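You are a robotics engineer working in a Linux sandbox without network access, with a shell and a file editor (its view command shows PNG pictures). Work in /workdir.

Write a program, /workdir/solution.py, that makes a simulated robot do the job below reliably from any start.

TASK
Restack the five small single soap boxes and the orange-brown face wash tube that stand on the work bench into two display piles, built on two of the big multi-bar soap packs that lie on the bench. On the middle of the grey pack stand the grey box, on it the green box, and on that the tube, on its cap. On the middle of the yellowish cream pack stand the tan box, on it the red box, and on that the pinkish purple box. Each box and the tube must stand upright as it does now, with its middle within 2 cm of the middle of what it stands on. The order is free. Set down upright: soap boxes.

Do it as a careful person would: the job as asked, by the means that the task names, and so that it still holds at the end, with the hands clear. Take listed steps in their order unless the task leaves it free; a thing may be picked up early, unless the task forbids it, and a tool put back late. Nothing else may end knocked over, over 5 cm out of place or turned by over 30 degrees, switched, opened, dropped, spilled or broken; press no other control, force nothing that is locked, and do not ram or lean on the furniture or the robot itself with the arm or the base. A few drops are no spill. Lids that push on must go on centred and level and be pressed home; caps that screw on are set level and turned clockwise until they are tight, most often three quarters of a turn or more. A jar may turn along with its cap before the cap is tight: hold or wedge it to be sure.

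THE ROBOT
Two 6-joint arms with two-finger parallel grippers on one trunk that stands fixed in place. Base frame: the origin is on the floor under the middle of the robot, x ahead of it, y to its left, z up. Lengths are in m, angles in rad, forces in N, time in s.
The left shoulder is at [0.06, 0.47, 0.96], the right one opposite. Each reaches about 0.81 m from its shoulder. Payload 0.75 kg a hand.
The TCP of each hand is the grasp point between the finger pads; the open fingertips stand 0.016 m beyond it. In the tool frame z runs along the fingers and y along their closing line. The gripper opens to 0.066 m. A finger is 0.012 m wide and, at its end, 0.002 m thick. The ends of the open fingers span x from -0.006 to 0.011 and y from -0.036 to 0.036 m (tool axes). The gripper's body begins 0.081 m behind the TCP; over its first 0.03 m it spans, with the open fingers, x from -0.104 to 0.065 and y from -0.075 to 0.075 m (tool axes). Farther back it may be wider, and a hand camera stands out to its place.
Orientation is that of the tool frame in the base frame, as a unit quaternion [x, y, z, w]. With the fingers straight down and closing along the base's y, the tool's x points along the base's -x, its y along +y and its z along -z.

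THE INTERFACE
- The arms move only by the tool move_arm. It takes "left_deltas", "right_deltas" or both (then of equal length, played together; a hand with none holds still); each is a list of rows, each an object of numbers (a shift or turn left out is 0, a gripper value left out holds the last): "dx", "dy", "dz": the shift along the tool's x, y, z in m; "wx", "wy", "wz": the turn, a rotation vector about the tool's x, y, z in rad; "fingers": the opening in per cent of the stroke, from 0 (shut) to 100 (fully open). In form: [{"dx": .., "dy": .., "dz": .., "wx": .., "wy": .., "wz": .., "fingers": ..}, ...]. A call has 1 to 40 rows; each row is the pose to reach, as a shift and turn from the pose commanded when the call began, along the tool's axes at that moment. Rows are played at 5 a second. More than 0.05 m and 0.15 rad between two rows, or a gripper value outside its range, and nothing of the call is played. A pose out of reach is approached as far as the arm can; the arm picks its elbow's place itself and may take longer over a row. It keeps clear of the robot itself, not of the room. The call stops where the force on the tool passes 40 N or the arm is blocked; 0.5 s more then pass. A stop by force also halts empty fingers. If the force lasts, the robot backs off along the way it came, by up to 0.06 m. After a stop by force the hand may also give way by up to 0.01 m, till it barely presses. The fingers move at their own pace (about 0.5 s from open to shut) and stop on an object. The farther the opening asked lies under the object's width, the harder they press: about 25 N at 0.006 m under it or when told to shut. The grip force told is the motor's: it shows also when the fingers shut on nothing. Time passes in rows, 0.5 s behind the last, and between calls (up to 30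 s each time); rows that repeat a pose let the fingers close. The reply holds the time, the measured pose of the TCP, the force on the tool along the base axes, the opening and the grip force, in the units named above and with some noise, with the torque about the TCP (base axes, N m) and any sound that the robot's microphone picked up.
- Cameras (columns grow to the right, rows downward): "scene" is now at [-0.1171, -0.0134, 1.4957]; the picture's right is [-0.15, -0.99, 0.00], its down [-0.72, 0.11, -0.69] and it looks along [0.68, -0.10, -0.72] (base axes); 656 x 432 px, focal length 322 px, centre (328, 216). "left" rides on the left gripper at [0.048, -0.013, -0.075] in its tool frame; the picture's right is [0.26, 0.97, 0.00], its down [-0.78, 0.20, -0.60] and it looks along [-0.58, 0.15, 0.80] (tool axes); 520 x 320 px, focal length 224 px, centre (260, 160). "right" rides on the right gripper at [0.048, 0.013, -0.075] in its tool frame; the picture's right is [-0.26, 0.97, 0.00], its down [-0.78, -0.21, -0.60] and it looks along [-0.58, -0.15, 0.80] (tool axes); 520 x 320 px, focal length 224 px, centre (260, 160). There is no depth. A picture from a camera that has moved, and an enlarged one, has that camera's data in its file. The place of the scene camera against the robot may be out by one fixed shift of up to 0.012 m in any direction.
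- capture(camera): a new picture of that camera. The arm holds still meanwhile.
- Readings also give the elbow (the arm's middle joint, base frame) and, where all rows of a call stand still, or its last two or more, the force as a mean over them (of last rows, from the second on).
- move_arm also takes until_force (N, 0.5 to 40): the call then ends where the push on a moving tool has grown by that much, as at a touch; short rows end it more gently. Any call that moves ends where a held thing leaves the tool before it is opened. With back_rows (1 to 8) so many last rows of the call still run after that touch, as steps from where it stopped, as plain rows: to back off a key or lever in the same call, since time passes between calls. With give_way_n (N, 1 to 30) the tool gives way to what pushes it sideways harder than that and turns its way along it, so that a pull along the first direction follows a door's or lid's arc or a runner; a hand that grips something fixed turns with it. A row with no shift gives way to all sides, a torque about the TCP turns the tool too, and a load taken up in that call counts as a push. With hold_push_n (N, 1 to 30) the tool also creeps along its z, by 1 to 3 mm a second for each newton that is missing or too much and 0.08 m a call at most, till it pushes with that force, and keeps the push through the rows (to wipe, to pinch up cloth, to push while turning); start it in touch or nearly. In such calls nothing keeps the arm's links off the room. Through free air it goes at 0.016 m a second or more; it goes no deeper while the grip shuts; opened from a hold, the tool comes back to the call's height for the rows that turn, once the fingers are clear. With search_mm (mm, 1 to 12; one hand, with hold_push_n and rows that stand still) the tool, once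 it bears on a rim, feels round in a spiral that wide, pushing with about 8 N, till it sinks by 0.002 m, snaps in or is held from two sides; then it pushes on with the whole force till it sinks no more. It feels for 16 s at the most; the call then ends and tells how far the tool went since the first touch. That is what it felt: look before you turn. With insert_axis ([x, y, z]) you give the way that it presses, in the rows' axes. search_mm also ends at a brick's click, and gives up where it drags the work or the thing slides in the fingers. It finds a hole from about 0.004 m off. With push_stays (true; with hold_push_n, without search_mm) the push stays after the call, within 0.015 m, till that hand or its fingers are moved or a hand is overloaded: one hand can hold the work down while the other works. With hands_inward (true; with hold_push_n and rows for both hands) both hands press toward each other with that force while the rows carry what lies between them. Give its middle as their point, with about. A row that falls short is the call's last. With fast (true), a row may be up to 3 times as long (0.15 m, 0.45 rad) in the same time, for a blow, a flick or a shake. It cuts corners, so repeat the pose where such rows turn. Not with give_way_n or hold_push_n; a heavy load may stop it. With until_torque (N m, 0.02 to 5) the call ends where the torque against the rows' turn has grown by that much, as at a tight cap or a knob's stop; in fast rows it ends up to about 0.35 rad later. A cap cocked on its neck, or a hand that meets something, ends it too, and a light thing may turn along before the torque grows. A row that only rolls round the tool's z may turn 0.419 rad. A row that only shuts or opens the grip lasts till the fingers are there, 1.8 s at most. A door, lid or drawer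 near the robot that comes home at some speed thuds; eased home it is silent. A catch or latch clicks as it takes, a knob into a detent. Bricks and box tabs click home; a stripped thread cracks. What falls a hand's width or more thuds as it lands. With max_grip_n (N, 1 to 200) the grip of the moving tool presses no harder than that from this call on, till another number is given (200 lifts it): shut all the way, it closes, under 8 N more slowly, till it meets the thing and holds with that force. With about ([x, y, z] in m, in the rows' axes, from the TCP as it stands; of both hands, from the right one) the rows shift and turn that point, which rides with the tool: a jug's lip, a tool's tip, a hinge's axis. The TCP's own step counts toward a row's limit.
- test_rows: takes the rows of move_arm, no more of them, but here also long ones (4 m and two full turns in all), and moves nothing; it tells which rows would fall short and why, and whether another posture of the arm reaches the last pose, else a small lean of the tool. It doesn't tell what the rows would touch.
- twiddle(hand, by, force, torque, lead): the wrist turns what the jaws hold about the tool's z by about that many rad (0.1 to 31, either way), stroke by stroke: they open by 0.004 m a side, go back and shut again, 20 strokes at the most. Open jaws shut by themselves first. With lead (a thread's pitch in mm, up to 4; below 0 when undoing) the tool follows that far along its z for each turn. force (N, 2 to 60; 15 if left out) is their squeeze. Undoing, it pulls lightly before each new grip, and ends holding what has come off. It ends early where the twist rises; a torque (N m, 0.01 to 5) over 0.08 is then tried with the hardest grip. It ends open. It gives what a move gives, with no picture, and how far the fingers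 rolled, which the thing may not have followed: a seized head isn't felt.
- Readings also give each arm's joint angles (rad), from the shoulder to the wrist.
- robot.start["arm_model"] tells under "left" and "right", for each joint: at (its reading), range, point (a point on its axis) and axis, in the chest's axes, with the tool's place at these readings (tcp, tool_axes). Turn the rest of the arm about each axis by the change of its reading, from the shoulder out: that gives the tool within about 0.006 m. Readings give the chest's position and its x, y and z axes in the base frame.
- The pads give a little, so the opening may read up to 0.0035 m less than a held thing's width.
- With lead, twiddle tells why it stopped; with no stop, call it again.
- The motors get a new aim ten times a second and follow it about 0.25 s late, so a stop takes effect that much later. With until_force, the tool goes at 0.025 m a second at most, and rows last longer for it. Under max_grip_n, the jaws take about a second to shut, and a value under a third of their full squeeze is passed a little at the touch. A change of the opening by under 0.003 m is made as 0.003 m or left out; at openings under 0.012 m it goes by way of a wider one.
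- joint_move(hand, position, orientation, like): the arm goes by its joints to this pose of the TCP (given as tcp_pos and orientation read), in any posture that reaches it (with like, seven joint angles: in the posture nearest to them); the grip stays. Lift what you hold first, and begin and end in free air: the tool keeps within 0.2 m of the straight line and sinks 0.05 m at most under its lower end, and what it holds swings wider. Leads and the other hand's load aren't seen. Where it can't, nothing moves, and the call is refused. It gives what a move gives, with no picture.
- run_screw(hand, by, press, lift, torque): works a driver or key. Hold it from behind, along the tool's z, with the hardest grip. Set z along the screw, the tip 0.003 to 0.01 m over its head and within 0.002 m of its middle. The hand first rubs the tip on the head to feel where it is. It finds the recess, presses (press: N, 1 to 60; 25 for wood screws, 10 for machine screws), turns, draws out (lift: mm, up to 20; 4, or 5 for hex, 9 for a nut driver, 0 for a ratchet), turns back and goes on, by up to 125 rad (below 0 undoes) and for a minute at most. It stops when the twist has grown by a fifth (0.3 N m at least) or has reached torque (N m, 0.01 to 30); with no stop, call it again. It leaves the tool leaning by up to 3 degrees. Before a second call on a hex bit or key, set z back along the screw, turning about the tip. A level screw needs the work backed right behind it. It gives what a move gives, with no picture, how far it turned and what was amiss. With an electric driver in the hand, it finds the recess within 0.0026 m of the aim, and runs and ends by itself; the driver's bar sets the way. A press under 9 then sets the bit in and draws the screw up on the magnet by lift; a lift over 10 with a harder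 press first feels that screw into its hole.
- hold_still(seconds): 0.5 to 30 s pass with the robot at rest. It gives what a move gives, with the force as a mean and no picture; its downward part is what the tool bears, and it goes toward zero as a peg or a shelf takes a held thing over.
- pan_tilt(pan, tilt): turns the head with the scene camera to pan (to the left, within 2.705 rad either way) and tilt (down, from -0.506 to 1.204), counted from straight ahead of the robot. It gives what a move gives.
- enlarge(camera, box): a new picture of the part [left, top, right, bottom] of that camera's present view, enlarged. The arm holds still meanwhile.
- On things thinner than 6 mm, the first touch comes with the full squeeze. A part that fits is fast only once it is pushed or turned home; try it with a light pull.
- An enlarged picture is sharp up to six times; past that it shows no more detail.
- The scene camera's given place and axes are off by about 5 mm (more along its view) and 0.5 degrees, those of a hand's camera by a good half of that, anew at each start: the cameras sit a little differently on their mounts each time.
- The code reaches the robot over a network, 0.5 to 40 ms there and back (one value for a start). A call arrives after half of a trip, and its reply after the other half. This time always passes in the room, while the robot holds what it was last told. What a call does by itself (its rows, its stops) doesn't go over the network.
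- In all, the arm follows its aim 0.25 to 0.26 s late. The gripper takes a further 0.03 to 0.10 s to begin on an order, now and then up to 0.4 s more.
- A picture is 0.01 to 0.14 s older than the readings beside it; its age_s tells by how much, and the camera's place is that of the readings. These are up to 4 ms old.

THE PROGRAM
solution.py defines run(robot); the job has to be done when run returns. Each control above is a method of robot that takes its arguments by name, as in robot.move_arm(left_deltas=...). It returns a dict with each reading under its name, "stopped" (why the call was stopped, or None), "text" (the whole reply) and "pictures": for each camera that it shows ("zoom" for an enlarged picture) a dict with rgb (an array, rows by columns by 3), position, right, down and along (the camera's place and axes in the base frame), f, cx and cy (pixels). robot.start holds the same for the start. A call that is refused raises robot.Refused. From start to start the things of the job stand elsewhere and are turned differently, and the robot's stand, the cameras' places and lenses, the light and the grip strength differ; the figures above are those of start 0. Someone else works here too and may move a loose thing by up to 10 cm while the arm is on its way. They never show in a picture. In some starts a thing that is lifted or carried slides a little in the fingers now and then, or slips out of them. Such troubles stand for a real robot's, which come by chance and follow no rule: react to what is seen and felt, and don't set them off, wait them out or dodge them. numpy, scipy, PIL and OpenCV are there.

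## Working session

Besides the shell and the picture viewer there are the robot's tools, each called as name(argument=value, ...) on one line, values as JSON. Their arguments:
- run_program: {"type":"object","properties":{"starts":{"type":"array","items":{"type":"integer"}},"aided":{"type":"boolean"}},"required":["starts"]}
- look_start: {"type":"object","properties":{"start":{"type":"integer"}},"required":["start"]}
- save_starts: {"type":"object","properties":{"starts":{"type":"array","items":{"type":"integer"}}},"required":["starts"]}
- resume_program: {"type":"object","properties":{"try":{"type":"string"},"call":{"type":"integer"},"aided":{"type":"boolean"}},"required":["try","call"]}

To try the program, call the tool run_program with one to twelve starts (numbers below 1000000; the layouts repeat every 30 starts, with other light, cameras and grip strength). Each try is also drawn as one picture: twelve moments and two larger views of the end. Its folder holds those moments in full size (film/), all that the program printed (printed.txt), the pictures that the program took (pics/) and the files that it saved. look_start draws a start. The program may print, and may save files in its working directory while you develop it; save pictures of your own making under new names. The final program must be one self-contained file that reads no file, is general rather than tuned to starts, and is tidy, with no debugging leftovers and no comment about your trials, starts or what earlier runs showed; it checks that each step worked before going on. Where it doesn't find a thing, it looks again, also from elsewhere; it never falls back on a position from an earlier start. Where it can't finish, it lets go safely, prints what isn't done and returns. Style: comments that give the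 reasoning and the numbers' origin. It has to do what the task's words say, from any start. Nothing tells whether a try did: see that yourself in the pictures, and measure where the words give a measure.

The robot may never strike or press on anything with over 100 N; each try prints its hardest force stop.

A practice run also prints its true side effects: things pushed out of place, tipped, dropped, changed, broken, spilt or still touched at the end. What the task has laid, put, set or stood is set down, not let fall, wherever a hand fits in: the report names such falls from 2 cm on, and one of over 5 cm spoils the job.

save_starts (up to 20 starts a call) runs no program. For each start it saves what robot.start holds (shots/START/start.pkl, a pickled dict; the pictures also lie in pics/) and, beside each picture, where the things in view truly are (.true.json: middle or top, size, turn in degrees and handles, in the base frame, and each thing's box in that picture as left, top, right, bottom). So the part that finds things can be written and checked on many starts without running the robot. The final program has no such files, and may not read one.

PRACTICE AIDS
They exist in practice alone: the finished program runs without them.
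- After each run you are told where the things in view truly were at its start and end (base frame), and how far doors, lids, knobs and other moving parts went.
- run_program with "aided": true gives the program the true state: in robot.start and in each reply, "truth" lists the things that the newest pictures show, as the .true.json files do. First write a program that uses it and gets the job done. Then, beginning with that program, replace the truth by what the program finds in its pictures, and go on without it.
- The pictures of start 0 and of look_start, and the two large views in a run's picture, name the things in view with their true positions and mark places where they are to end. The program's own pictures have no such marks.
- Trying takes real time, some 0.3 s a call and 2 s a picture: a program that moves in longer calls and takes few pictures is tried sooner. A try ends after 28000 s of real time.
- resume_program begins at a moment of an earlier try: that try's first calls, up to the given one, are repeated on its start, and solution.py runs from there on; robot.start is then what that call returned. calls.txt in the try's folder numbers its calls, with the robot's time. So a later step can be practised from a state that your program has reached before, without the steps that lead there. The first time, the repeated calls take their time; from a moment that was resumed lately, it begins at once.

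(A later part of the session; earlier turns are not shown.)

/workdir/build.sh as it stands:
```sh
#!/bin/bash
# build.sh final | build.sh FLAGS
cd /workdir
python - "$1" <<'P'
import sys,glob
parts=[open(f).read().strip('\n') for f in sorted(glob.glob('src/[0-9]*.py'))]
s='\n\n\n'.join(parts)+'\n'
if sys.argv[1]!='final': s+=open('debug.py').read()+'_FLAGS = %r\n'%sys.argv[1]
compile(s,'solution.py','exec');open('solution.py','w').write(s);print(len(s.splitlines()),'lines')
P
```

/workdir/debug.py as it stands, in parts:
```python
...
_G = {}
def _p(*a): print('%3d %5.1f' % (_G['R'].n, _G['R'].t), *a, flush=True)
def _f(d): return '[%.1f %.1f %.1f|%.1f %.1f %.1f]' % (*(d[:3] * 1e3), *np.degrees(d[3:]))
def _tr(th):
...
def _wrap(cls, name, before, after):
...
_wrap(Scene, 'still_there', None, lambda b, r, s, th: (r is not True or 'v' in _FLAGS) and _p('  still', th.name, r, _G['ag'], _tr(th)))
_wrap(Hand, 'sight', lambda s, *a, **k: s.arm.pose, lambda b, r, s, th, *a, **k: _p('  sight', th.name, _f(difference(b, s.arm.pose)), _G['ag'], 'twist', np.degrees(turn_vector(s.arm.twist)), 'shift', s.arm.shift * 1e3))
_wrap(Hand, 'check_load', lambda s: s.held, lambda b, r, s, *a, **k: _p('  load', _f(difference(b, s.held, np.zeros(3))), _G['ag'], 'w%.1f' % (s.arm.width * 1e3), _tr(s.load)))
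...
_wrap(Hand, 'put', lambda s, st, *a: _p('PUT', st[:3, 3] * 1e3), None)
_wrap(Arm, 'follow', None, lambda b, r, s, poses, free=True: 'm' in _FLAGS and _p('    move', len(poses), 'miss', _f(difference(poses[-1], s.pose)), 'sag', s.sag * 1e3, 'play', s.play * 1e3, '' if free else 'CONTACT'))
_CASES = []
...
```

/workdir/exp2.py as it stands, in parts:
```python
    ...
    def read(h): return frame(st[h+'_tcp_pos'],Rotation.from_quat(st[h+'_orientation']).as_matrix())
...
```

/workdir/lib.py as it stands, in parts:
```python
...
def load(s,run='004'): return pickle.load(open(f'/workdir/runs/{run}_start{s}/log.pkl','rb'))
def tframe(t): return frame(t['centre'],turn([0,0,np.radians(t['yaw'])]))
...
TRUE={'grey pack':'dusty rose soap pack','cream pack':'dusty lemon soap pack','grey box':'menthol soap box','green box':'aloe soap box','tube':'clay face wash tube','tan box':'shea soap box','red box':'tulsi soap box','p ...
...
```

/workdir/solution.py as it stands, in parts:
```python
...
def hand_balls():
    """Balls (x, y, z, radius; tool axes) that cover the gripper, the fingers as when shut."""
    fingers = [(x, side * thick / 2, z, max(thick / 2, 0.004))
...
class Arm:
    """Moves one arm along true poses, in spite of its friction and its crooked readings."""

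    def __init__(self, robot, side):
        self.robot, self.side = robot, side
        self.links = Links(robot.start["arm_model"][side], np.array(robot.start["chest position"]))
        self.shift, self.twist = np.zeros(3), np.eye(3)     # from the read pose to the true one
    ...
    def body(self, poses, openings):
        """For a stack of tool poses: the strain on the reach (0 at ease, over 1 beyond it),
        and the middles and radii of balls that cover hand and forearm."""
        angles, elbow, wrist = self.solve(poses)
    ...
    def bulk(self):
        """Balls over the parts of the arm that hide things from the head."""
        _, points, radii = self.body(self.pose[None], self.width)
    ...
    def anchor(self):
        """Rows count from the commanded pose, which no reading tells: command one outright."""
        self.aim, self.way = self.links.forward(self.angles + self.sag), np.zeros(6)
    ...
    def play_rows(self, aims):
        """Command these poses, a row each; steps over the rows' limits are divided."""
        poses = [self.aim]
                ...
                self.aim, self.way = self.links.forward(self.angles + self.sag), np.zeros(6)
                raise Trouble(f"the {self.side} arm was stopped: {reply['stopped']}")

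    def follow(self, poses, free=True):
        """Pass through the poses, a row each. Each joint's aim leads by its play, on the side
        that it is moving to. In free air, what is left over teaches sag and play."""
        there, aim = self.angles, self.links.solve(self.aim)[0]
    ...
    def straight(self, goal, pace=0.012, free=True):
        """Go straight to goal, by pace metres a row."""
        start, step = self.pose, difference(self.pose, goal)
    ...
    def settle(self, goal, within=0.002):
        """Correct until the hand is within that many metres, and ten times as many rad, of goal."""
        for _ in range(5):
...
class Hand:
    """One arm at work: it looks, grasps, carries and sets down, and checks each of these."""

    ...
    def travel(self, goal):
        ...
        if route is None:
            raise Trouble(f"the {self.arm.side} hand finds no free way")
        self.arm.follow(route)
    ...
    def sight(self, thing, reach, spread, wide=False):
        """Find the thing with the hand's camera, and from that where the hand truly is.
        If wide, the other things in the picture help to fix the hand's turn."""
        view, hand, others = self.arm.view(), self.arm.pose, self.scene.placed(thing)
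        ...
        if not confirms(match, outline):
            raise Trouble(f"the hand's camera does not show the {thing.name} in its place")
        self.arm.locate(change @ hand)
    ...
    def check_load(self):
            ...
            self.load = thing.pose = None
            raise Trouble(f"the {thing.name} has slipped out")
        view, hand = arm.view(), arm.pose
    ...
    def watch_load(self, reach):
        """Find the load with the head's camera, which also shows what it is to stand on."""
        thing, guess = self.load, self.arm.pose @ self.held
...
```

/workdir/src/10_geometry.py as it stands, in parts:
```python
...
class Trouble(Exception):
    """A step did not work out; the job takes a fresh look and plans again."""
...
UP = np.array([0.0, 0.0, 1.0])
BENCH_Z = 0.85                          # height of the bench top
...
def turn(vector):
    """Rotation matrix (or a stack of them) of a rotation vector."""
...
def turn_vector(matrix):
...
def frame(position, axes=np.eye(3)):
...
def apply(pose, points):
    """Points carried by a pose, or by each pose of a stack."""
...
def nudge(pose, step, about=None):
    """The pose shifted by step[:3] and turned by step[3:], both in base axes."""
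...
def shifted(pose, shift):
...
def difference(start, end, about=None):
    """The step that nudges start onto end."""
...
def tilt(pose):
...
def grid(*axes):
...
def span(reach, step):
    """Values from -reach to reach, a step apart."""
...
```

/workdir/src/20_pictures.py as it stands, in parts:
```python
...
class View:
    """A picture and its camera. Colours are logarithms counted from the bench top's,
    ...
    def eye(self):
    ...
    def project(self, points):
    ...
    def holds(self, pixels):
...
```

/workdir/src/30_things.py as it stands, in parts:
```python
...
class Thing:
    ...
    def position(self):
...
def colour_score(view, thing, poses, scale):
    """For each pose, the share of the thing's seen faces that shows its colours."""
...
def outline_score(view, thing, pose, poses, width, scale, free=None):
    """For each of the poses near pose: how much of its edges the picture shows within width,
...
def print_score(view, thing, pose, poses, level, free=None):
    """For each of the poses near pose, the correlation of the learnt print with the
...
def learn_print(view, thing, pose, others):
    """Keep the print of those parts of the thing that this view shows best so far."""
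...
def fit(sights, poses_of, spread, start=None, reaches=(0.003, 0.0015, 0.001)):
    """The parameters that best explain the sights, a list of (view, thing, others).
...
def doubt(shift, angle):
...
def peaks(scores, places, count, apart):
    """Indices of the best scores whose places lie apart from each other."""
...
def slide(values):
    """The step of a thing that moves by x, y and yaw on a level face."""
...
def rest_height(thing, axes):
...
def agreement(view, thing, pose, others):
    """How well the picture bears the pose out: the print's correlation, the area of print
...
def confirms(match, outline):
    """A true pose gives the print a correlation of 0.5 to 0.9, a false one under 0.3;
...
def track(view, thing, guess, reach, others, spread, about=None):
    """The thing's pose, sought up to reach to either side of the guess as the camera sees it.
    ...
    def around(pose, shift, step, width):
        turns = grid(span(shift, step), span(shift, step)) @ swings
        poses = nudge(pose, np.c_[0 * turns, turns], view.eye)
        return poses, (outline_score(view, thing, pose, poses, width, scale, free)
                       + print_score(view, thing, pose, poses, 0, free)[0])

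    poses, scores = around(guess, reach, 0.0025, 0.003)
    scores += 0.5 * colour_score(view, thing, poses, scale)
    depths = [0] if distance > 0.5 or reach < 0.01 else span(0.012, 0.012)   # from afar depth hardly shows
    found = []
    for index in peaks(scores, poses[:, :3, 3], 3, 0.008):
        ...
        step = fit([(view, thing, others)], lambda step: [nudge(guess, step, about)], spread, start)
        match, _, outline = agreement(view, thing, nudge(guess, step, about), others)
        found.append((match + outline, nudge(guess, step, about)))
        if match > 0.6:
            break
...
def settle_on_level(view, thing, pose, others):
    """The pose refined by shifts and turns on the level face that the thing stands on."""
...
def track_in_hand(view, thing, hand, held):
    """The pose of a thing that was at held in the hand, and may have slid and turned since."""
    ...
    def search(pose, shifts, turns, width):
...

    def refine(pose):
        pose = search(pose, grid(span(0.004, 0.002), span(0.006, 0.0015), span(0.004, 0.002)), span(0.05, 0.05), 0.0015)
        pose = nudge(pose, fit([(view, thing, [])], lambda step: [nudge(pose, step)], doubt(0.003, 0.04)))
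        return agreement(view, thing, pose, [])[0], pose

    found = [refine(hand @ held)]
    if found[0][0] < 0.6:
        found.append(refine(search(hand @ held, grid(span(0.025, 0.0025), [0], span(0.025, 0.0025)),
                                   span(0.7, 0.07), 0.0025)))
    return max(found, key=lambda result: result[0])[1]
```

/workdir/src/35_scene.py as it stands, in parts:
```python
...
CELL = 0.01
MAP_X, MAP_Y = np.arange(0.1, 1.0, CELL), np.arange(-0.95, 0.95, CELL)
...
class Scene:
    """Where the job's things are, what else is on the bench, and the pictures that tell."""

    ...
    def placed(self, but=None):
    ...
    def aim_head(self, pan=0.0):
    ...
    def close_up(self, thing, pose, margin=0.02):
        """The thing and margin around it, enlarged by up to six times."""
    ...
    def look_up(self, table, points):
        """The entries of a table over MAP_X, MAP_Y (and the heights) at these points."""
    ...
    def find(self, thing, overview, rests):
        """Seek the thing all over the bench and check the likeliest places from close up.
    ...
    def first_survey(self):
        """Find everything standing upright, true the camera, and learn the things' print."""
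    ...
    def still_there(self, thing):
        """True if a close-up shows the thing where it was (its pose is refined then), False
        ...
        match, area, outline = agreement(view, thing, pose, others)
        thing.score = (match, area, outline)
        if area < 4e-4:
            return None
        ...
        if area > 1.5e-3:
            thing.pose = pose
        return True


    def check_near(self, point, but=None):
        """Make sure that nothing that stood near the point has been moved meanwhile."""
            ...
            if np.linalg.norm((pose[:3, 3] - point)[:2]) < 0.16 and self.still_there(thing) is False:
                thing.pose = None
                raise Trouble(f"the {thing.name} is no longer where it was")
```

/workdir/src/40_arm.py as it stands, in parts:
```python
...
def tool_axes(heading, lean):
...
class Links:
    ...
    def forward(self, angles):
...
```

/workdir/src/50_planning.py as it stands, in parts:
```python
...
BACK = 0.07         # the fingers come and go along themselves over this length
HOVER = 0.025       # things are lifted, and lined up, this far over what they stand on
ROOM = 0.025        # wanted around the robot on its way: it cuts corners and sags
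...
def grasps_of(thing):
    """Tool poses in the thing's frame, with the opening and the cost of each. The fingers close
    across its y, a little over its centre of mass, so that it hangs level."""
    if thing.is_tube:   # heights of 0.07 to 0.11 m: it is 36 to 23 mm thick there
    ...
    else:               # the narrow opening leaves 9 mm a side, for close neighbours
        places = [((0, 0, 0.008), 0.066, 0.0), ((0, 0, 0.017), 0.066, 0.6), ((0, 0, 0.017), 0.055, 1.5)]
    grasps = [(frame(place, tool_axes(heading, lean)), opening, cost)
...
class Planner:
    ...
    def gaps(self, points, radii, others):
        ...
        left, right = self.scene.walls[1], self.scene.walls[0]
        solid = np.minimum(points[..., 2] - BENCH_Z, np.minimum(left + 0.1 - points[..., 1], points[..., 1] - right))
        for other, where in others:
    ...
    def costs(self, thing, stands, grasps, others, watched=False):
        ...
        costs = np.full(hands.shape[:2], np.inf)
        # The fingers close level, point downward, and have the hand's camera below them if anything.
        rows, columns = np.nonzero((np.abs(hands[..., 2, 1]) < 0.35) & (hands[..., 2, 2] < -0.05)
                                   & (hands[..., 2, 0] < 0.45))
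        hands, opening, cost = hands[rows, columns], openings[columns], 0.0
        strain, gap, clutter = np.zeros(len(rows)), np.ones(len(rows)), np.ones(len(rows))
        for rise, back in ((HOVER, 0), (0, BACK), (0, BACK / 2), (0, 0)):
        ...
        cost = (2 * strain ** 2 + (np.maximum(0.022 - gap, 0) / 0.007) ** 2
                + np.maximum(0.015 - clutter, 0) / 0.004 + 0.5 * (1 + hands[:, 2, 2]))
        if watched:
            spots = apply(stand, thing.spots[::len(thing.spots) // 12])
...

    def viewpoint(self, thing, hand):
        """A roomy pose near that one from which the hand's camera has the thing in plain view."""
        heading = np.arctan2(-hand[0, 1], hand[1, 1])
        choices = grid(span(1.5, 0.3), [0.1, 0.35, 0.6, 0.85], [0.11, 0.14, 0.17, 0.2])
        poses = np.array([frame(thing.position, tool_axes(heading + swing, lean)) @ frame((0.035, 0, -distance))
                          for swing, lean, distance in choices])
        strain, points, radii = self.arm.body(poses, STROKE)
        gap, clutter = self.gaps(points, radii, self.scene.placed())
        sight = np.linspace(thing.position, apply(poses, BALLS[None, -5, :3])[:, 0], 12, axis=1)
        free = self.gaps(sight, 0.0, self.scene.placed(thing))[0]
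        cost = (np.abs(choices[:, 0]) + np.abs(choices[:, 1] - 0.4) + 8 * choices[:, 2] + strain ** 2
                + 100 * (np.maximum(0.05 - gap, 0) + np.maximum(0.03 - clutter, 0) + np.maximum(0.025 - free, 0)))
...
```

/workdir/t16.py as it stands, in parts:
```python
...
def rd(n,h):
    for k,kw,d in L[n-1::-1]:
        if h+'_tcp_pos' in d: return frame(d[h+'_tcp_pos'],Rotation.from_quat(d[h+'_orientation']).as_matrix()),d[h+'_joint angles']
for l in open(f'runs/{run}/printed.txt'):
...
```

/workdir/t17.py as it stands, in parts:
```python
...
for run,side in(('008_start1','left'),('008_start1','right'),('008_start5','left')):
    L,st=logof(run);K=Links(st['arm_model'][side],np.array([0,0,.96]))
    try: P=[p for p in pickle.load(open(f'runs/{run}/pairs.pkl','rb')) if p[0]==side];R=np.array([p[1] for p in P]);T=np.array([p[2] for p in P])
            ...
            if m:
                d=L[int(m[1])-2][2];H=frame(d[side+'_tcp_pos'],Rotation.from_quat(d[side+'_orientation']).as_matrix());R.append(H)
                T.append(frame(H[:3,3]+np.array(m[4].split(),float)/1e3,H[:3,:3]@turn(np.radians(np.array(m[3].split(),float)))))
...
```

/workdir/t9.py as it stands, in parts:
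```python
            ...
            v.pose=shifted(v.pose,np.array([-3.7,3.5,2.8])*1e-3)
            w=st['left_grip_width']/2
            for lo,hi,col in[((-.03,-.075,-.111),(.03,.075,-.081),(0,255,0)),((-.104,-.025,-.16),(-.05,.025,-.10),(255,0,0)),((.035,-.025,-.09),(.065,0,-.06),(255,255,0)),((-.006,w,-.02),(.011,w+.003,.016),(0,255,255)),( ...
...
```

```bash
cd /workdir; cat > src/42_motion.py <<'E'
# A joint stays put while its aim lies within PLAY of its angle plus SAG. Both were measured
# by jogging the arms (rad; swing, lift, bend, roll, pitch, spin) and are refined on the way.
SAG = np.array([0.0, -0.017, -0.007, 0.0, 0.0, 0.0])
PLAY = np.array([0.002, 0.017, 0.009, 0.003, 0.004, 0.004])
# The hand is not where it is read because each joint's zero is off (rad), the head's camera
# is shifted against the robot, and the hand's camera against the hand (m). This is by how much.
ERRORS = np.r_[0.025, 0.012, 0.012, 0.06, 0.04, 0.06, 0.01, 0.01, 0.003, 0.003, 0.003, 0.003]
DRIFT = np.r_[[0.001] * 3, [0.002] * 3, [0.0007] * 3, [0.0] * 3]    # from look to look: the links flex
STROKE = 0.066
STRETCH = 0.597     # shoulder to wrist; the straight arm measures 0.606


def hand_balls():
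    """Balls (x, y, z, radius; tool axes) that cover the gripper, the fingers as when shut."""
    fingers = [(x, side * thick / 2, z, max(thick / 2, 0.004))
               for z, wide, thick in ((0.012, 0.007, 0.004), (0.0, 0.010, 0.007), (-0.012, 0.013, 0.011),
                                      (-0.025, 0.016, 0.014), (-0.04, 0.022, 0.02), (-0.06, 0.025, 0.025))
               for x in (0.002 - wide + thick / 2, 0.002 + wide - thick / 2) for side in (-1, 1)]
    rail = [(x, y, -0.096, 0.018) for x in (-0.014, 0.014) for y in span(0.06, 0.03)]
    camera = [(0.052, y, -0.08, 0.019) for y in (-0.01, 0.01)]
    mount = [(-0.077, 0, -0.11, 0.035)]
    wrist = [(0, 0, -0.13, 0.04), (0, 0, -0.165, 0.045), (0, 0, -0.2, 0.055)]
    return np.array(fingers + rail + camera + mount + wrist), len(fingers)


BALLS, FINGER_BALLS = hand_balls()


class Arm:
    """Moves one arm along true poses, in spite of its friction and its crooked readings."""

    def __init__(self, robot, side):
        self.robot, self.side = robot, side
        self.links = Links(robot.start["arm_model"][side], np.array(robot.start["chest position"]))
        self.errors, self.covariance = np.zeros(12), np.diag(ERRORS ** 2)
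        self.sag, self.play, self.way = SAG.copy(), PLAY.copy(), np.zeros(6)
        self.opening = STROKE
        self.aim = None         # the pose last commanded, while it is known
        self.take(robot.start)

    def take(self, reply):
        self.read = frame(reply[self.side + "_tcp_pos"],
                          Rotation.from_quat(reply[self.side + "_orientation"]).as_matrix())
        self.angles = self.links.solve(self.read)[0]
        self.width, self.joints = reply[self.side + "_grip_width"], list(reply[self.side + "_joint angles"])

    def pose_with(self, errors):
        return shifted(self.links.forward(self.angles + errors[:6]), errors[6:9])

    @property
    def pose(self):
        return self.pose_with(self.errors)

    def slopes(self):
        """How the hand's pose, as its camera tells it, changes with each of the errors."""
        poses = [self.pose_with(errors) @ frame(errors[9:]) for errors in self.errors + 1e-5 * np.eye(13, 12)]
        return np.array([difference(poses[-1], pose) for pose in poses[:-1]]).T / 1e-5

    def spread(self):
        """How far off the hand's pose may still be."""
        slopes = self.slopes()
        return np.sqrt(np.diag(slopes @ self.covariance @ slopes.T)) + doubt(0.002, 0.008)

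    def locate(self, step, noise):
        """A camera shows the hand that step away from where it was thought to be (Kalman filter)."""
        slopes, covariance = self.slopes(), self.covariance + np.diag(DRIFT ** 2)
        gain = covariance @ slopes.T @ np.linalg.inv(slopes @ covariance @ slopes.T + np.diag(noise ** 2))
        self.errors = self.errors + gain @ step
        self.covariance = covariance - gain @ slopes @ covariance

    def solve(self, poses):
        """The joints' readings, the elbow and the wrist when the hand is truly at these poses."""
        shift = self.errors[6:9]
        angles, elbow, wrist = self.links.solve(frame(-shift) @ poses)
        return angles - self.errors[:6], elbow + shift, wrist + shift

    def body(self, poses, openings):
        """For a stack of tool poses: the strain on the reach (0 at ease, over 1 beyond it),
        and the middles and radii of balls that cover hand and forearm."""
        angles, elbow, wrist = self.solve(poses)
        reach = wrist - self.links.shoulder - self.errors[6:9]
        spare = np.minimum(angles - self.links.low, self.links.high - angles).min(-1)
        # With the wrist straight (pitch 0) or over the shoulder, joints would whirl about.
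        strain = np.maximum(0, 1 + np.max([(np.linalg.norm(reach, axis=1) - STRETCH) / 0.035,
                                           (0.06 - spare) / 0.15, (0.25 - angles[:, 4]) / 0.3,
                                           (0.14 - np.hypot(reach[:, 0], reach[:, 1])) / 0.05], axis=0))
        local = np.tile(BALLS[:, :3], (len(poses), 1, 1))
        local[:, :FINGER_BALLS, 1] += np.sign(BALLS[:FINGER_BALLS, 1]) * np.reshape(openings, (-1, 1)) / 2
        forearm = wrist[:, None] + np.arange(1, 7)[:, None] / 6 * (elbow - wrist)[:, None]
        return strain, np.concatenate([apply(poses, local), forearm], 1), np.r_[BALLS[:, 3], 0.055, [0.045] * 5]

    def bulk(self):
        """Balls over the parts of the arm that hide things from the head."""
        _, points, radii = self.body(self.pose[None], self.width)
        return list(zip(points[0, FINGER_BALLS:], radii[FINGER_BALLS:]))

    def view(self):
        picture = self.robot.capture(camera=self.side)["pictures"][self.side]
        return View(picture, self.pose @ frame(self.errors[9:]) @ np.linalg.inv(self.read))

    def anchor(self):
        """Rows count from the commanded pose, which no reading tells: command one outright."""
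        aim = self.links.forward(self.angles + self.sag)
        self.take(self.robot.joint_move(hand=self.side, position=aim[:3, 3].tolist(), like=self.joints,
                                        orientation=Rotation.from_matrix(aim[:3, :3]).as_quat().tolist()))
        self.aim, self.way = aim, np.zeros(6)

    def play_rows(self, aims):
        """Command these poses, a row each; steps over the rows' limits are divided."""
        poses = [self.aim]
        for aim in aims:
            last, step = poses[-1], difference(poses[-1], aim)
            parts = int(max(np.linalg.norm(step[:3]) / 0.048, np.linalg.norm(step[3:]) / 0.13)) + 1
            poses += [nudge(last, step * (part + 1) / parts) for part in range(parts)]
        for first in range(1, len(poses), 40):
            some = poses[first:first + 40]
            rows = [dict(zip(("dx", "dy", "dz", "wx", "wy", "wz", "fingers"),
                             map(float, [*step[:3, 3], *turn_vector(step[:3, :3]), 100 * self.opening / STROKE])))
                    for step in np.linalg.inv(self.aim) @ some]
            reply = self.robot.move_arm(**{self.side + "_deltas": rows})
            self.take(reply)
            self.aim = some[-1]
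            if reply["stopped"]:
                self.anchor()
                raise Trouble(f"the {self.side} arm was stopped: {reply['stopped']}")

    def follow(self, poses, learn=True):
        """Pass through the poses, a row each. Each joint's aim leads by its play, on the side
        that it is moving to. In free air, what is left over teaches sag and play."""
        there, aim = self.angles, self.links.solve(self.aim)[0]
        way, aims = np.zeros(6), []
        for angles in self.solve(np.array(poses))[0]:
            moves = np.abs(angles - there) > 0.0015
            way = np.where(moves, np.sign(angles - there), way)
            there = np.where(moves, angles, there)
            aim = np.where(moves, there + self.sag + way * self.play, aim)
            aims.append(self.links.forward(aim))
        self.play_rows(aims + aims[-1:])
        if learn:
            # After a reversal, half of the miss is put down to the play, which was crossed twice.
            change = (way * self.way < 0) * way * (there - self.angles) / 4
            self.play = np.clip(self.play + change, 0.4 * PLAY, 1.7 * PLAY)
            self.sag = np.where(way != 0, aim - self.angles - way * self.play, self.sag)
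        self.way = np.where(way != 0, way, self.way) * learn

    def straight(self, goal, pace=0.012, learn=True):
        """Go straight to goal, by pace metres a row."""
        start, step = self.pose, difference(self.pose, goal)
        rows = int(max(np.linalg.norm(step[:3]), 0.25 * np.linalg.norm(step[3:])) / pace) + 1
        self.follow([nudge(start, step * (row + 1) / rows) for row in range(rows)], learn)

    def settle(self, goal, within=0.002):
        """Correct until the hand is within that many metres, and ten times as many rad, of goal."""
        for _ in range(4):
            miss = difference(self.pose, goal)
            if max(np.linalg.norm(miss[:3]), np.linalg.norm(miss[3:]) / 10) < within:
                return
            self.straight(goal, 0.008)
        if np.linalg.norm(self.pose[:3, 3] - goal[:3, 3]) > 0.006:
            raise Trouble(f"the {self.side} hand is held back")

    def grip(self, opening):
        self.opening = opening
        self.play_rows([self.aim] * 2)
E
python - <<'E'
def sub(f,a,b,n=1):
    s=open(f).read();assert s.count(a)>=1,(f,a);open(f,'w').write(s.replace(a,b) if n==0 else s.replace(a,b,n))
f='src/50_planning.py'
sub(f,'HOVER = 0.025 ','HOVER = 0.03  ')
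sub(f,'''across its y, a little over its centre of mass, so that it hangs level."""''','''across its y, near its centre of mass and so deep that it may slide some way."""''')
sub(f,'''[((0, 0, 0.008), 0.066, 0.0), ((0, 0, 0.017), 0.066, 0.6), ((0, 0, 0.017), 0.055, 1.5)]''','''[((0, 0, 0), 0.066, 0.0), ((0, 0, 0), 0.055, 0.8), ((0, 0, 0.012), 0.066, 1.2), ((0, 0, 0.012), 0.055, 2.0)]''')
sub(f,'''        # The fingers close level, point downward, and have the hand's camera below them if anything.
        rows, columns = np.nonzero((np.abs(hands[..., 2, 1]) < 0.35) & (hands[..., 2, 2] < -0.05)
                                   & (hands[..., 2, 0] < 0.45))
        hands, opening, cost = hands[rows, columns], openings[columns], 0.0
''','''        # The fingers close level and point downward, with the hand's camera on their underside.
        rows, columns = np.nonzero((np.abs(hands[..., 2, 1]) < 0.35) & (hands[..., 2, 2] < -0.05)
                                   & (hands[..., 2, 0] < 0.3))
        hands, opening = hands[rows, columns], openings[columns]
''')
sub(f,'''+ np.maximum(0.015 - clutter, 0) / 0.004 + 0.5 * (1 + hands[:, 2, 2]))''','''+ np.maximum(0.015 - clutter, 0) / 0.004 + 0.5 * (1 + hands[:, 2, 2])
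                + 6 * np.maximum(hands[:, 2, 0] + 0.25, 0))     # from straight above it sees one face only''')
sub(f,'''solid = np.minimum(points[..., 2] - BENCH_Z, np''','''solid = np.minimum(points[..., 2] - BENCH_Z + 0.005, np''')
sub(f,'''    def viewpoint(self, thing, hand):
        """A roomy pose near that one from which the hand's camera has the thing in plain view."""
        heading = np.arctan2(-hand[0, 1], hand[1, 1])
''','''    def viewpoint(self, thing, heading, lean):
        """A roomy pose, with about that heading and lean, that has the thing in plain view."""
''')
sub(f,'''tool_axes(heading + swing, lean)) @ frame((0.035, 0, -distance))
                          for swing, lean, distance in choices])''','''tool_axes(heading + swing, slant)) @ frame((0.035, 0, -distance))
                          for swing, slant, distance in choices])''')
sub(f,'np.abs(choices[:, 1] - 0.4)','np.abs(choices[:, 1] - lean)')
sub(f,'''apply(poses, BALLS[None, -5, :3])[:, 0]''','''apply(poses, np.array([[0.048, 0, -0.075]]))[:, 0]''')
f='src/30_things.py'
sub(f,'''        poses = nudge(pose, np.c_[0 * turns, turns], view.eye)
        return poses, (outline_score(view, thing, pose, poses, width, scale, free)
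                       + print_score(view, thing, pose, poses, 0, free)[0])
''','''        poses = nudge(pose, np.c_[0 * turns, turns], view.eye)
        match, area = print_score(view, thing, pose, poses, 0, free)
        return poses, outline_score(view, thing, pose, poses, width, scale, free) + match * area / (area + 1e-3)
''')
sub(f,'''    scores += 0.5 * colour_score(view, thing, poses, scale)
    depths''','''    scores += 0.5 * colour_score(view, thing, poses, scale)
    scores -= 0.1 * ((poses[:, :3, 3] - guess[:3, 3]) ** 2).sum(1) / reach ** 2
    depths''')
sub(f,'''        match, _, outline = agreement(view, thing, nudge(guess, step, about), others)
        found.append((match + outline, nudge(guess, step, about)))
        if match > 0.6:''','''        match, area, outline = agreement(view, thing, nudge(guess, step, about), others)
        found.append((match * area / (area + 1e-3) + outline, nudge(guess, step, about)))
        if match > 0.65 and area > 2e-3:''')
sub(f,'''    def refine(pose):
        pose = search(pose, grid(span(0.004, 0.002), span(0.006, 0.0015), span(0.004, 0.002)), span(0.05, 0.05), 0.0015)
        pose = nudge(pose, fit([(view, thing, [])], lambda step: [nudge(pose, step)], doubt(0.003, 0.04)))
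        return agreement(view, thing, pose, [])[0], pose

    found = [refine(hand @ held)]
    if found[0][0] < 0.6:
        found.append(refine(search(hand @ held, grid(span(0.025, 0.0025), [0], span(0.025, 0.0025)),
                                   span(0.7, 0.07), 0.0025)))
''','''    def refine(pose):
        pose = search(pose, grid(span(0.004, 0.002), span(0.003, 0.0015), span(0.004, 0.002)), span(0.05, 0.05), 0.0015)
        local = np.linalg.inv(hand) @ pose
        step = fit([(view, thing, [])], lambda step: [hand @ nudge(local, step)],
                   np.array([0.003, 0.002, 0.003, give, 0.05, give]))
        pose = hand @ nudge(local, step)
        return agreement(view, thing, pose, [])[0], pose

    # The pads centre the thing and square it up: a box firmly, the tube's round sides less so.
    give = 0.02 if thing.is_tube else 0.003
    if not thing.is_tube:
        held = nudge(held, np.r_[0, 0, 0, np.cross(held[:3, 1], [0, np.sign(held[1, 1]), 0])])
    found = [refine(hand @ held)]
    if found[0][0] < 0.6:
        found.append(refine(search(hand @ held, grid(span(0.025, 0.0025), [0], span(0.025, 0.0025)),
                                   span(0.7, 0.07), 0.0025)))
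''')
f='src/35_scene.py'
sub(f,'''                thing.pose = None
                raise Trouble(f"the {thing.name} is no longer where it was")
''','''                raise Trouble(f"the {thing.name} is no longer where it was")

    def refresh(self, but=None):
        """Check on every thing, and seek anew those that are not where they were."""
        lost = [thing for thing in self.things.values()
                if thing is not but and (thing.pose is None or self.still_there(thing) is False)]
        for thing in lost:
            thing.pose = None
        if lost:
            overview = self.overview()
            for thing in lost:
                view = self.find(thing, overview, [np.eye(3)])
                if thing.pose is not None:
                    self.orient(view, thing)

    def orient(self, view, thing):
        """An outline fits several ways round; the print tells which is meant."""
        halves = [(0, 0, 0), (0, 0, np.pi)] + [(np.pi, 0, 0), (0, np.pi, 0)] * thing.name.endswith("box")
        others = self.placed(thing)
        poses = [settle_on_level(view, thing, thing.pose @ frame((0, 0, 0), turn(half)), others) for half in halves]
        thing.pose = max(poses, key=lambda pose: agreement(view, thing, pose, others)[0])
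''')
sub(f,'''        thing.score = (match, area, outline)
''','')
sub(f,'''            thing.pose = pose
        return True''','''            thing.pose = pose
            learn_print(view, thing, pose, others)
        return True''')
E
cat > src/60_handling.py <<'E'
# ---------------------------------------------------------------- taking up and setting down

def heading_of(hand):
    return np.arctan2(-hand[0, 1], hand[1, 1])


class Hand:
    """One arm at work: it looks, grasps, carries and sets down, and checks each of these."""

    def __init__(self, arm, scene):
        self.arm, self.scene = arm, scene
        self.planner = Planner(arm, scene)
        self.load = self.held = None        # the thing in the fingers, and its pose in the tool frame
        self.looks = 0
        # Over its own shoulder the hand is out of the head's view of the bench.
        self.home = frame(arm.links.shoulder + [0.2, 0, 0.2], tool_axes(0, 0))

    def route(self, goal):
        route = self.planner.route(self.arm.pose, goal, self.load, self.held, 0.04 if self.load is None else 0.025)
        if route is None:
            raise Trouble(f"the {self.arm.side} hand finds no free way")
        return route

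    def park(self):
        if np.linalg.norm(self.arm.pose[:3, 3] - self.home[:3, 3]) > 0.04:
            self.arm.follow(self.route(self.home), learn=False)     # folded up, it sags less than at work

    def sight(self, thing, wide=False):
        """Find the thing with the hand's camera, and from that where the hand truly is.
        If wide, the other things in the picture help to fix the hand's turn."""
        arm = self.arm
        view, hand, spread, others = arm.view(), arm.pose, arm.spread(), self.scene.placed(thing)
        middle = hand[:3, 3]
        reach = 2 * (spread[:3].max() + spread[3:].max() * np.linalg.norm(thing.position - middle))
        step = difference(thing.pose, track(view, thing, thing.pose, min(reach, 0.05), others, spread, middle), middle)
        if wide:
            things = [thing] + [other for other, where in others if view.holds(view.project(where[:3, 3]))
                                and np.linalg.norm(where[:3, 3] - view.eye) < 0.5]

            def poses_of(step):
                return [nudge(other.pose, step, middle) for other in things]

            for reaches in ((0.006, 0.003), (0.0015, 0.001)):
                pairs = list(zip(things, poses_of(step)))
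                sights = [(view, other, [pair for pair in pairs if pair[0] is not other]) for other in things]
                step = fit(sights, poses_of, spread, step, reaches)
        change = np.linalg.inv(nudge(np.eye(4), step, middle))
        view.pose = change @ view.pose
        match, _, outline = agreement(view, thing, thing.pose, others)
        if not confirms(match, outline):
            raise Trouble(f"the hand's camera does not show the {thing.name} in its place")
        arm.locate(difference(hand, change @ hand), doubt(0.001, 0.005 if wide else 0.015))
        learn_print(view, thing, thing.pose, others)

    def look_at(self, thing, heading, lean=0.4):
        self.arm.follow(self.route(self.planner.viewpoint(thing, heading, lean)))
        self.scene.check_near(thing.position)
        self.sight(thing, wide=True)

    def true_up(self):
        """Looks at boxes from three sides set the joints' zeros apart, so that the hand's pose
        is known to about 2 mm and half a degree wherever it goes."""
        shoulder = self.arm.links.shoulder
        boxes = [thing for thing, _ in self.scene.placed() if thing.name.endswith("box")]
        while self.looks < 3 and boxes:
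            swing, lean, distance = ((0.9, 0.3, 0.4), (0.0, 0.8, 0.6), (-0.9, 0.5, 0.45))[self.looks]
            box = min(boxes, key=lambda box: abs(np.linalg.norm(box.position - shoulder) - distance))
            self.looks += 1
            self.look_at(box, np.arctan2(*(box.position - shoulder)[1::-1]) + swing * np.sign(shoulder[1]), lean)

    def check_load(self):
        """See how the load sits in the fingers; returns how far (m) it has slid or swung."""
        arm, thing, before = self.arm, self.load, self.held
        if arm.width < 0.01:
            raise Trouble(f"the {thing.name} has slipped out")
        view, hand = arm.view(), arm.pose
        pose = track_in_hand(view, thing, hand, self.held)
        match, _, outline = agreement(view, thing, pose, [])
        if confirms(match, outline):
            self.held = np.linalg.inv(hand) @ pose
            learn_print(view, thing, pose, [])
        thing.pose = hand @ self.held
        corners = thing.shape.corners
        return np.linalg.norm(apply(self.held, corners) - apply(before, corners), axis=1).max()

    def watch_load(self):
        """Find the load with the head's camera, which also shows what it is to stand on."""
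        arm, thing, hand = self.arm, self.load, self.arm.pose
        guess, others = hand @ self.held, self.scene.placed(thing)
        view = self.scene.close_up(thing, guess)
        pose = track(view, thing, guess, 0.008, others, arm.spread())
        match, area, outline = agreement(view, thing, pose, others)
        if area > 1e-3 and confirms(match, outline):
            arm.locate(difference(guess, pose, hand[:3, 3]), doubt(0.0015, 0.012))
        thing.pose = arm.pose @ self.held

    def pick(self, thing, grasp, opening):
        arm, goal = self.arm, thing.pose @ grasp
        arm.opening = opening
        arm.follow(self.route(goal @ frame((0, 0, -BACK))))
        self.scene.check_near(thing.position)
        for back in (0.04, 0.0):
            self.sight(thing)
            stop = thing.pose @ grasp @ frame((0, 0, -back))
            arm.straight(stop)
            arm.settle(stop, 0.003)
        self.sight(thing)
        arm.settle(thing.pose @ grasp)
        arm.grip(0.0)
        self.load, self.held = thing, np.linalg.inv(arm.pose) @ thing.pose
        self.check_load()
        arm.straight(shifted(arm.pose, (HOVER + 0.004) * UP), 0.007)     # the load makes the arm sag
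        self.check_load()

    def carry(self, stand):
        """Bring the load over the stand. False if it has shifted so far that this needs a new plan."""
        arm, thing = self.arm, self.load
        route = self.route(shifted(stand, HOVER * UP) @ np.linalg.inv(self.held))
        # It is checked once more before it comes over anything, in case it hangs lower by then.
        far = np.flatnonzero(np.linalg.norm(apply(route, self.held[None, :3, 3])[:, 0] - stand[:3, 3], axis=1) > 0.11)
        if len(far) > 6:
            arm.follow(self.route(route[far[-1]]))
            if self.check_load() > 0.005:
                return False
            route = self.route(route[-1])
        arm.follow(route)
        return self.check_load() < 0.012

    def put(self, stand):
        """Lower the load from over the stand until it rests there, let go and draw back."""
        arm, thing = self.arm, self.load
        for height in (0.018, 0.007):
            self.watch_load()
            goal = shifted(stand, height * UP) @ np.linalg.inv(self.held)
            arm.straight(goal, 0.006)
            arm.settle(goal)
            self.check_load()
        self.watch_load()
        goal = stand @ np.linalg.inv(self.held)
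        arm.settle(shifted(goal, 0.006 * UP))
        # The force reading is mostly friction; the touch shows as the hand falling behind its aim.
        for depth in np.arange(0, 0.02, 0.003):
            arm.straight(shifted(goal, -depth * UP), 0.004, learn=False)
            if arm.pose[2, 3] - goal[2, 3] + depth > 0.005:
                break
        self.let_go(stand)

    def let_go(self, stand):
        arm = self.arm
        arm.grip(min(STROKE, arm.width + 0.022))
        self.load.pose, self.load = stand, None
        arm.straight(arm.pose @ frame((0, 0, -BACK)))
        arm.opening = STROKE

    def recover(self):
        """After trouble: give up a load that is gone, and draw empty fingers back from the things."""
        arm = self.arm
        if self.load is not None and arm.width < 0.01:
            self.load.pose, self.load = None, None
        if self.load is None:
            _, points, radii = arm.body(arm.pose[None], arm.width)
            if self.planner.gaps(points, radii, self.scene.placed())[0][0] < 0.02:
                arm.straight(arm.pose @ frame((0, 0, -0.05)))
            arm.opening = STROKE
E
cat > src/70_job.py <<'E'
# ---------------------------------------------------------------- the job

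PILES = (("grey pack", "grey box", "green box", "tube"), ("cream pack", "tan box", "red box", "purple box"))
CENTRED = 0.012     # of the 2 cm allowed; the rest is left for the error of seeing it
Plan = namedtuple("Plan", "cost hand thing grasp opening stands")


def rests_on(thing, support):
    """The thing's distance from the support's middle if it is on top of it, else None."""
    if thing is support or thing.pose is None or support.pose is None:
        return None
    foot = thing.position[2] - rest_height(thing, thing.pose[:3, :3])
    top = support.position[2] + rest_height(support, -support.pose[:3, :3])
    off = np.linalg.norm((thing.position - support.position)[:2])
    return off if abs(foot - top) < 0.012 and off < 0.075 else None


def stands_on(thing, support):
    off = rests_on(thing, support)
    return off is not None and off < CENTRED and tilt(thing.pose) < 0.1


class Job:
    def __init__(self, robot):
        self.scene = Scene(robot, [Arm(robot, side) for side in ("left", "right")])
        self.hands = [Hand(arm, self.scene) for arm in self.scene.arms]
        self.piles = [[self.scene.things[name] for name in pile] for pile in PILES]

    def open_steps(self):
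        """(level, thing, support) for the lowest thing of each pile that isn't in its place."""
        steps = [next(((level, thing, support) for level, (support, thing) in enumerate(zip(pile, pile[1:]))
                       if not stands_on(thing, support)), None) for pile in self.piles]
        return [step for step in steps if step]

    def pile_stands(self, thing, support):
        """Poses on the support's middle, and their costs: a box is steadiest in line with a box."""
        yaws = np.arange(48) * np.pi / 24
        middle = support.position + UP * (support.size[2] + thing.size[2]) / 2
        stands = nudge(frame(middle, support.pose[:3, :3]), slide(np.c_[0 * yaws, 0 * yaws, yaws]))
        return stands, np.abs(np.sin(yaws)) * (thing.name.endswith("box") and support.name.endswith("box"))

    def bench_stands(self, thing):
        """Upright poses on bare parts of the bench, out of the piles' way, and their costs."""
        scene = self.scene
        places = grid(np.arange(0.28, 0.62, 0.03), np.arange(-0.56, 0.57, 0.04), [BENCH_Z + 0.01])
        room = np.minimum(scene.look_up(distance_transform_edt(scene.on_bench) * CELL, places),
                          scene.look_up(scene.clutter, places))
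        for other, where in scene.placed(thing):
            room = np.minimum(room, distance_to(other, where, places) - 0.03 * other.name.endswith("pack"))
        cost = 30 * np.maximum(0.11 - room, 0) + 3 * np.linalg.norm((places - thing.position)[:, :2], axis=1)
        cost[room < 0.065] = np.inf
        chosen = peaks(-cost, places, 14, 0.055)
        yaws = np.arange(12) * np.pi / 6
        stands = [frame((*places[index, :2], BENCH_Z + thing.size[2] / 2), turn(yaw * UP))
                  for index in chosen for yaw in yaws]
        return np.reshape(stands, (-1, 4, 4)), np.repeat(cost[chosen], len(yaws))

    def plan(self, thing, stands, hands, others=None):
        """The least awkward way to bring the thing from where it is to one of the stands."""
        others = self.scene.placed(thing) if others is None else others
        grasps, best = grasps_of(thing), Plan(np.inf, None, thing, None, None, stands)
        for hand in hands:
            take = hand.planner.costs(thing, thing.pose[None], grasps, others)[0] + grasps[2]
            usable = np.flatnonzero(np.isfinite(take))
            leave = hand.planner.costs(thing, stands[0], [column[usable] for column in grasps], others, True)
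            total = take[usable] + (leave + stands[1][:, None]).min(0, initial=np.inf)
            if total.min(initial=np.inf) < best.cost:
                index = usable[total.argmin()]
                best = Plan(total.min(), hand, thing, grasps[0][index], grasps[1][index], stands)
        return best

    def stopovers(self, thing, goals):
        """Stands on the bench, each with the cost of taking the thing on from there to the goals."""
        (stands, costs), grasps, others = self.bench_stands(thing), grasps_of(thing), self.scene.placed(thing)
        onward = np.full(len(stands), np.inf)
        for hand in self.hands:
            leave = (hand.planner.costs(thing, goals[0], grasps, others, True) + goals[1][:, None]).min(0) + grasps[2]
            usable = np.argsort(leave)[:min(24, np.isfinite(leave).sum())]
            take = hand.planner.costs(thing, stands, [column[usable] for column in grasps], others)
            onward = np.minimum(onward, (take + leave[usable]).min(1, initial=np.inf))
        return stands, costs + onward

    def next_move(self, thing, support):
        """Straight to the pile if that is easy; else by way of the bench, with a new grasp;
        else whatever is in the way is set aside."""
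        loose = [other for other, _ in self.scene.placed() if not other.name.endswith("pack")]
        for other in sorted(loose, key=lambda other: -other.position[2]):
            if other is not thing and (rests_on(other, support) is not None or rests_on(other, thing) is not None):
                return self.next_aside(other, loose)
        goals = self.pile_stands(thing, support)
        best = self.plan(thing, goals, self.hands)
        if best.cost > 7:
            stands, costs = self.stopovers(thing, goals)
            best = min(best, self.plan(thing, (stands, costs + 3), self.hands), key=lambda plan: plan.cost)
        if best.cost > 12:
            for other in loose:
                if other is not thing and other.position[2] < BENCH_Z + 0.09 \
                        and np.linalg.norm(other.position - thing.position) < 0.25:
                    others = [pair for pair in self.scene.placed(thing) if pair[0] is not other]
                    freed = self.plan(thing, goals, self.hands, others).cost
                    if freed + 5 < best.cost:
                        aside = self.next_aside(other, loose, thing)
                        best = min(best, aside._replace(cost=aside.cost + freed + 5), key=lambda plan: plan.cost)
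        return best

    def next_aside(self, thing, loose, away_from=None):
        """A move to the bench of the thing, or first of what stands on it."""
        above = [other for other in loose if rests_on(other, thing) is not None]
        if above:
            return self.next_aside(above[0], loose)
        stands, costs = self.bench_stands(thing)
        if away_from is not None:
            costs = costs + 10 * (np.linalg.norm((stands[:, :3, 3] - away_from.position)[:, :2], axis=1) < 0.18)
        return self.plan(thing, (stands, costs), self.hands)

    def fetch(self, steps):
        """Take up the thing that is best moved next. Low levels go first, so that the arms
        need not pass tall piles, and the tube, which topples easily, comes last."""
        plans = []
        for level, thing, support in sorted(steps, key=lambda step: step[0] + step[1].is_tube):
            if thing.pose is not None and support.pose is not None and not (plans and plans[0].cost < 5):
                plan = self.next_move(thing, support)
                plans.append(plan._replace(cost=plan.cost + 4 * len(plans)))
        plan = min(plans, key=lambda plan: plan.cost, default=None)
        if plan is None or not np.isfinite(plan.cost):
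            raise Trouble("nothing that is left can be found and reached")
        hand, thing = plan.hand, plan.thing
        hand.true_up()
        hand.look_at(thing, heading_of(thing.pose @ plan.grasp))
        better = self.plan(thing, plan.stands, [hand])
        plan = better if np.isfinite(better.cost) else plan
        hand.pick(thing, plan.grasp, plan.opening)
        return plan

    def deliver(self, hand, stands):
        """Set the load down on the best of the stands for the way it now sits in the fingers."""
        thing = hand.load
        for _ in range(4):
            grasp = np.linalg.inv(hand.held)[None], np.array([hand.arm.width + 0.022]), np.zeros(1)
            costs = hand.planner.costs(thing, stands[0], grasp, self.scene.placed(thing), True)[:, 0] + stands[1]
            if not np.isfinite(costs).any():
                raise Trouble(f"the {thing.name} can't be set down there as it is held")
            stand = stands[0][costs.argmin()]
            if hand.carry(stand):
                self.scene.check_near(stand[:3, 3], thing)
                return hand.put(stand)
        raise Trouble(f"the {thing.name} keeps sliding")

    def step(self):
        """One move of one thing. True if there was nothing left to do."""
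        for hand in self.hands:
            hand.recover()
            if hand.load is not None:
                self.scene.refresh(hand.load)
                self.deliver(hand, self.bench_stands(hand.load))
            hand.park()
        self.scene.refresh()
        steps = self.open_steps()
        if steps:
            plan = self.fetch(steps)
            self.deliver(plan.hand, plan.stands)
        return not steps

    def run(self):
        for hand in self.hands:
            hand.arm.anchor()
            hand.arm.straight(hand.home, 0.03, learn=False)
        self.scene.aim_head()
        self.scene.first_survey()
        troubles = 0
        while troubles < 4:
            try:
                if self.step():
                    print("Both piles stand.")
                    return
            except Trouble as trouble:
                print(f"Trouble: {trouble}.")
                troubles += 1


def run(robot):
    Job(robot).run()
E
sed -i '1i from collections import namedtuple\n' src/10_geometry.py
python - <<'E'
s=open('debug.py').read()
s=s.replace("""'twist', np.degrees(turn_vector(s.arm.twist)), 'shift', s.arm.shift * 1e3))""","""*(('dq', np.degrees(s.arm.errors[:6]), s.arm.errors[6:] * 1e3) if k.get('wide') else ())))""")
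s=s.replace("free=True: 'm'","learn=True: 'm'").replace("'' if free else","'' if learn else")
s=s.replace("_wrap(Arm, 'follow'","""_wrap(Hand, 'let_go', lambda s, st: _p('  letgo', _f(difference(st, s.arm.pose @ s.held))), lambda *a: _G.update(busy=[]))
_wrap(Job, 'next_move', None, lambda b, r, s, th, su: _p('plan', th.name, '->', r.thing.name, '%.1f' % r.cost, len(r.stands[0])))
_wrap(Scene, 'find', None, lambda b, r, s, th, *a: s.clutter is not None and _p('  find', th.name, '%.2f' % th.score, _tr(th)))
_wrap(Arm, 'follow'""")
open('debug.py','w').write(s)
E
cat > t12.py <<'E'
# offline planning on all layouts
from t10 import *
from tr import truth,start
import os,sys
def clutter(s):
    f=f'pics/clut{s}.pkl'
    if not os.path.exists(f):
        S=Scene(Fake(load(s)),[]);S.aim_head();S.first_survey();pickle.dump((S.clutter.astype(np.float32),S.on_bench,S.walls,S.plain.pose),open(f,'wb'))
    return pickle.load(open(f,'rb'))
class R: pass
def world(s):
    r=R();r.start=start(s);J=Job(r);S=J.scene;T=truth(s)
    S.clutter,S.on_bench,S.walls,p=clutter(min(s,11));S.plain=R();S.plain.eye=p[:3,3]
    for n,t in S.things.items(): t.pose=tframe(T[TRUE[n]])
    if s>11:
        S.clutter=S.clutter*0+1;S.walls=(-.72,.7);S.on_bench=((MAP_X[:,None]>min(t.position[0] for t in S.things.values())-.05)&(np.abs(MAP_Y)<.7)).astype(np.uint8)
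    return J
def simulate(J):
    S=J.scene;out=[]
    for h in J.hands:
        h.true_up=lambda:0;h.cur=h.home
        def look(th,hd,h=h):
            V=h.planner.viewpoint(th,hd,.4);h.bad='' if h.planner.route(h.home,V) is not None else 'A';h.cur=V
        def pick(th,g,o,h=h):
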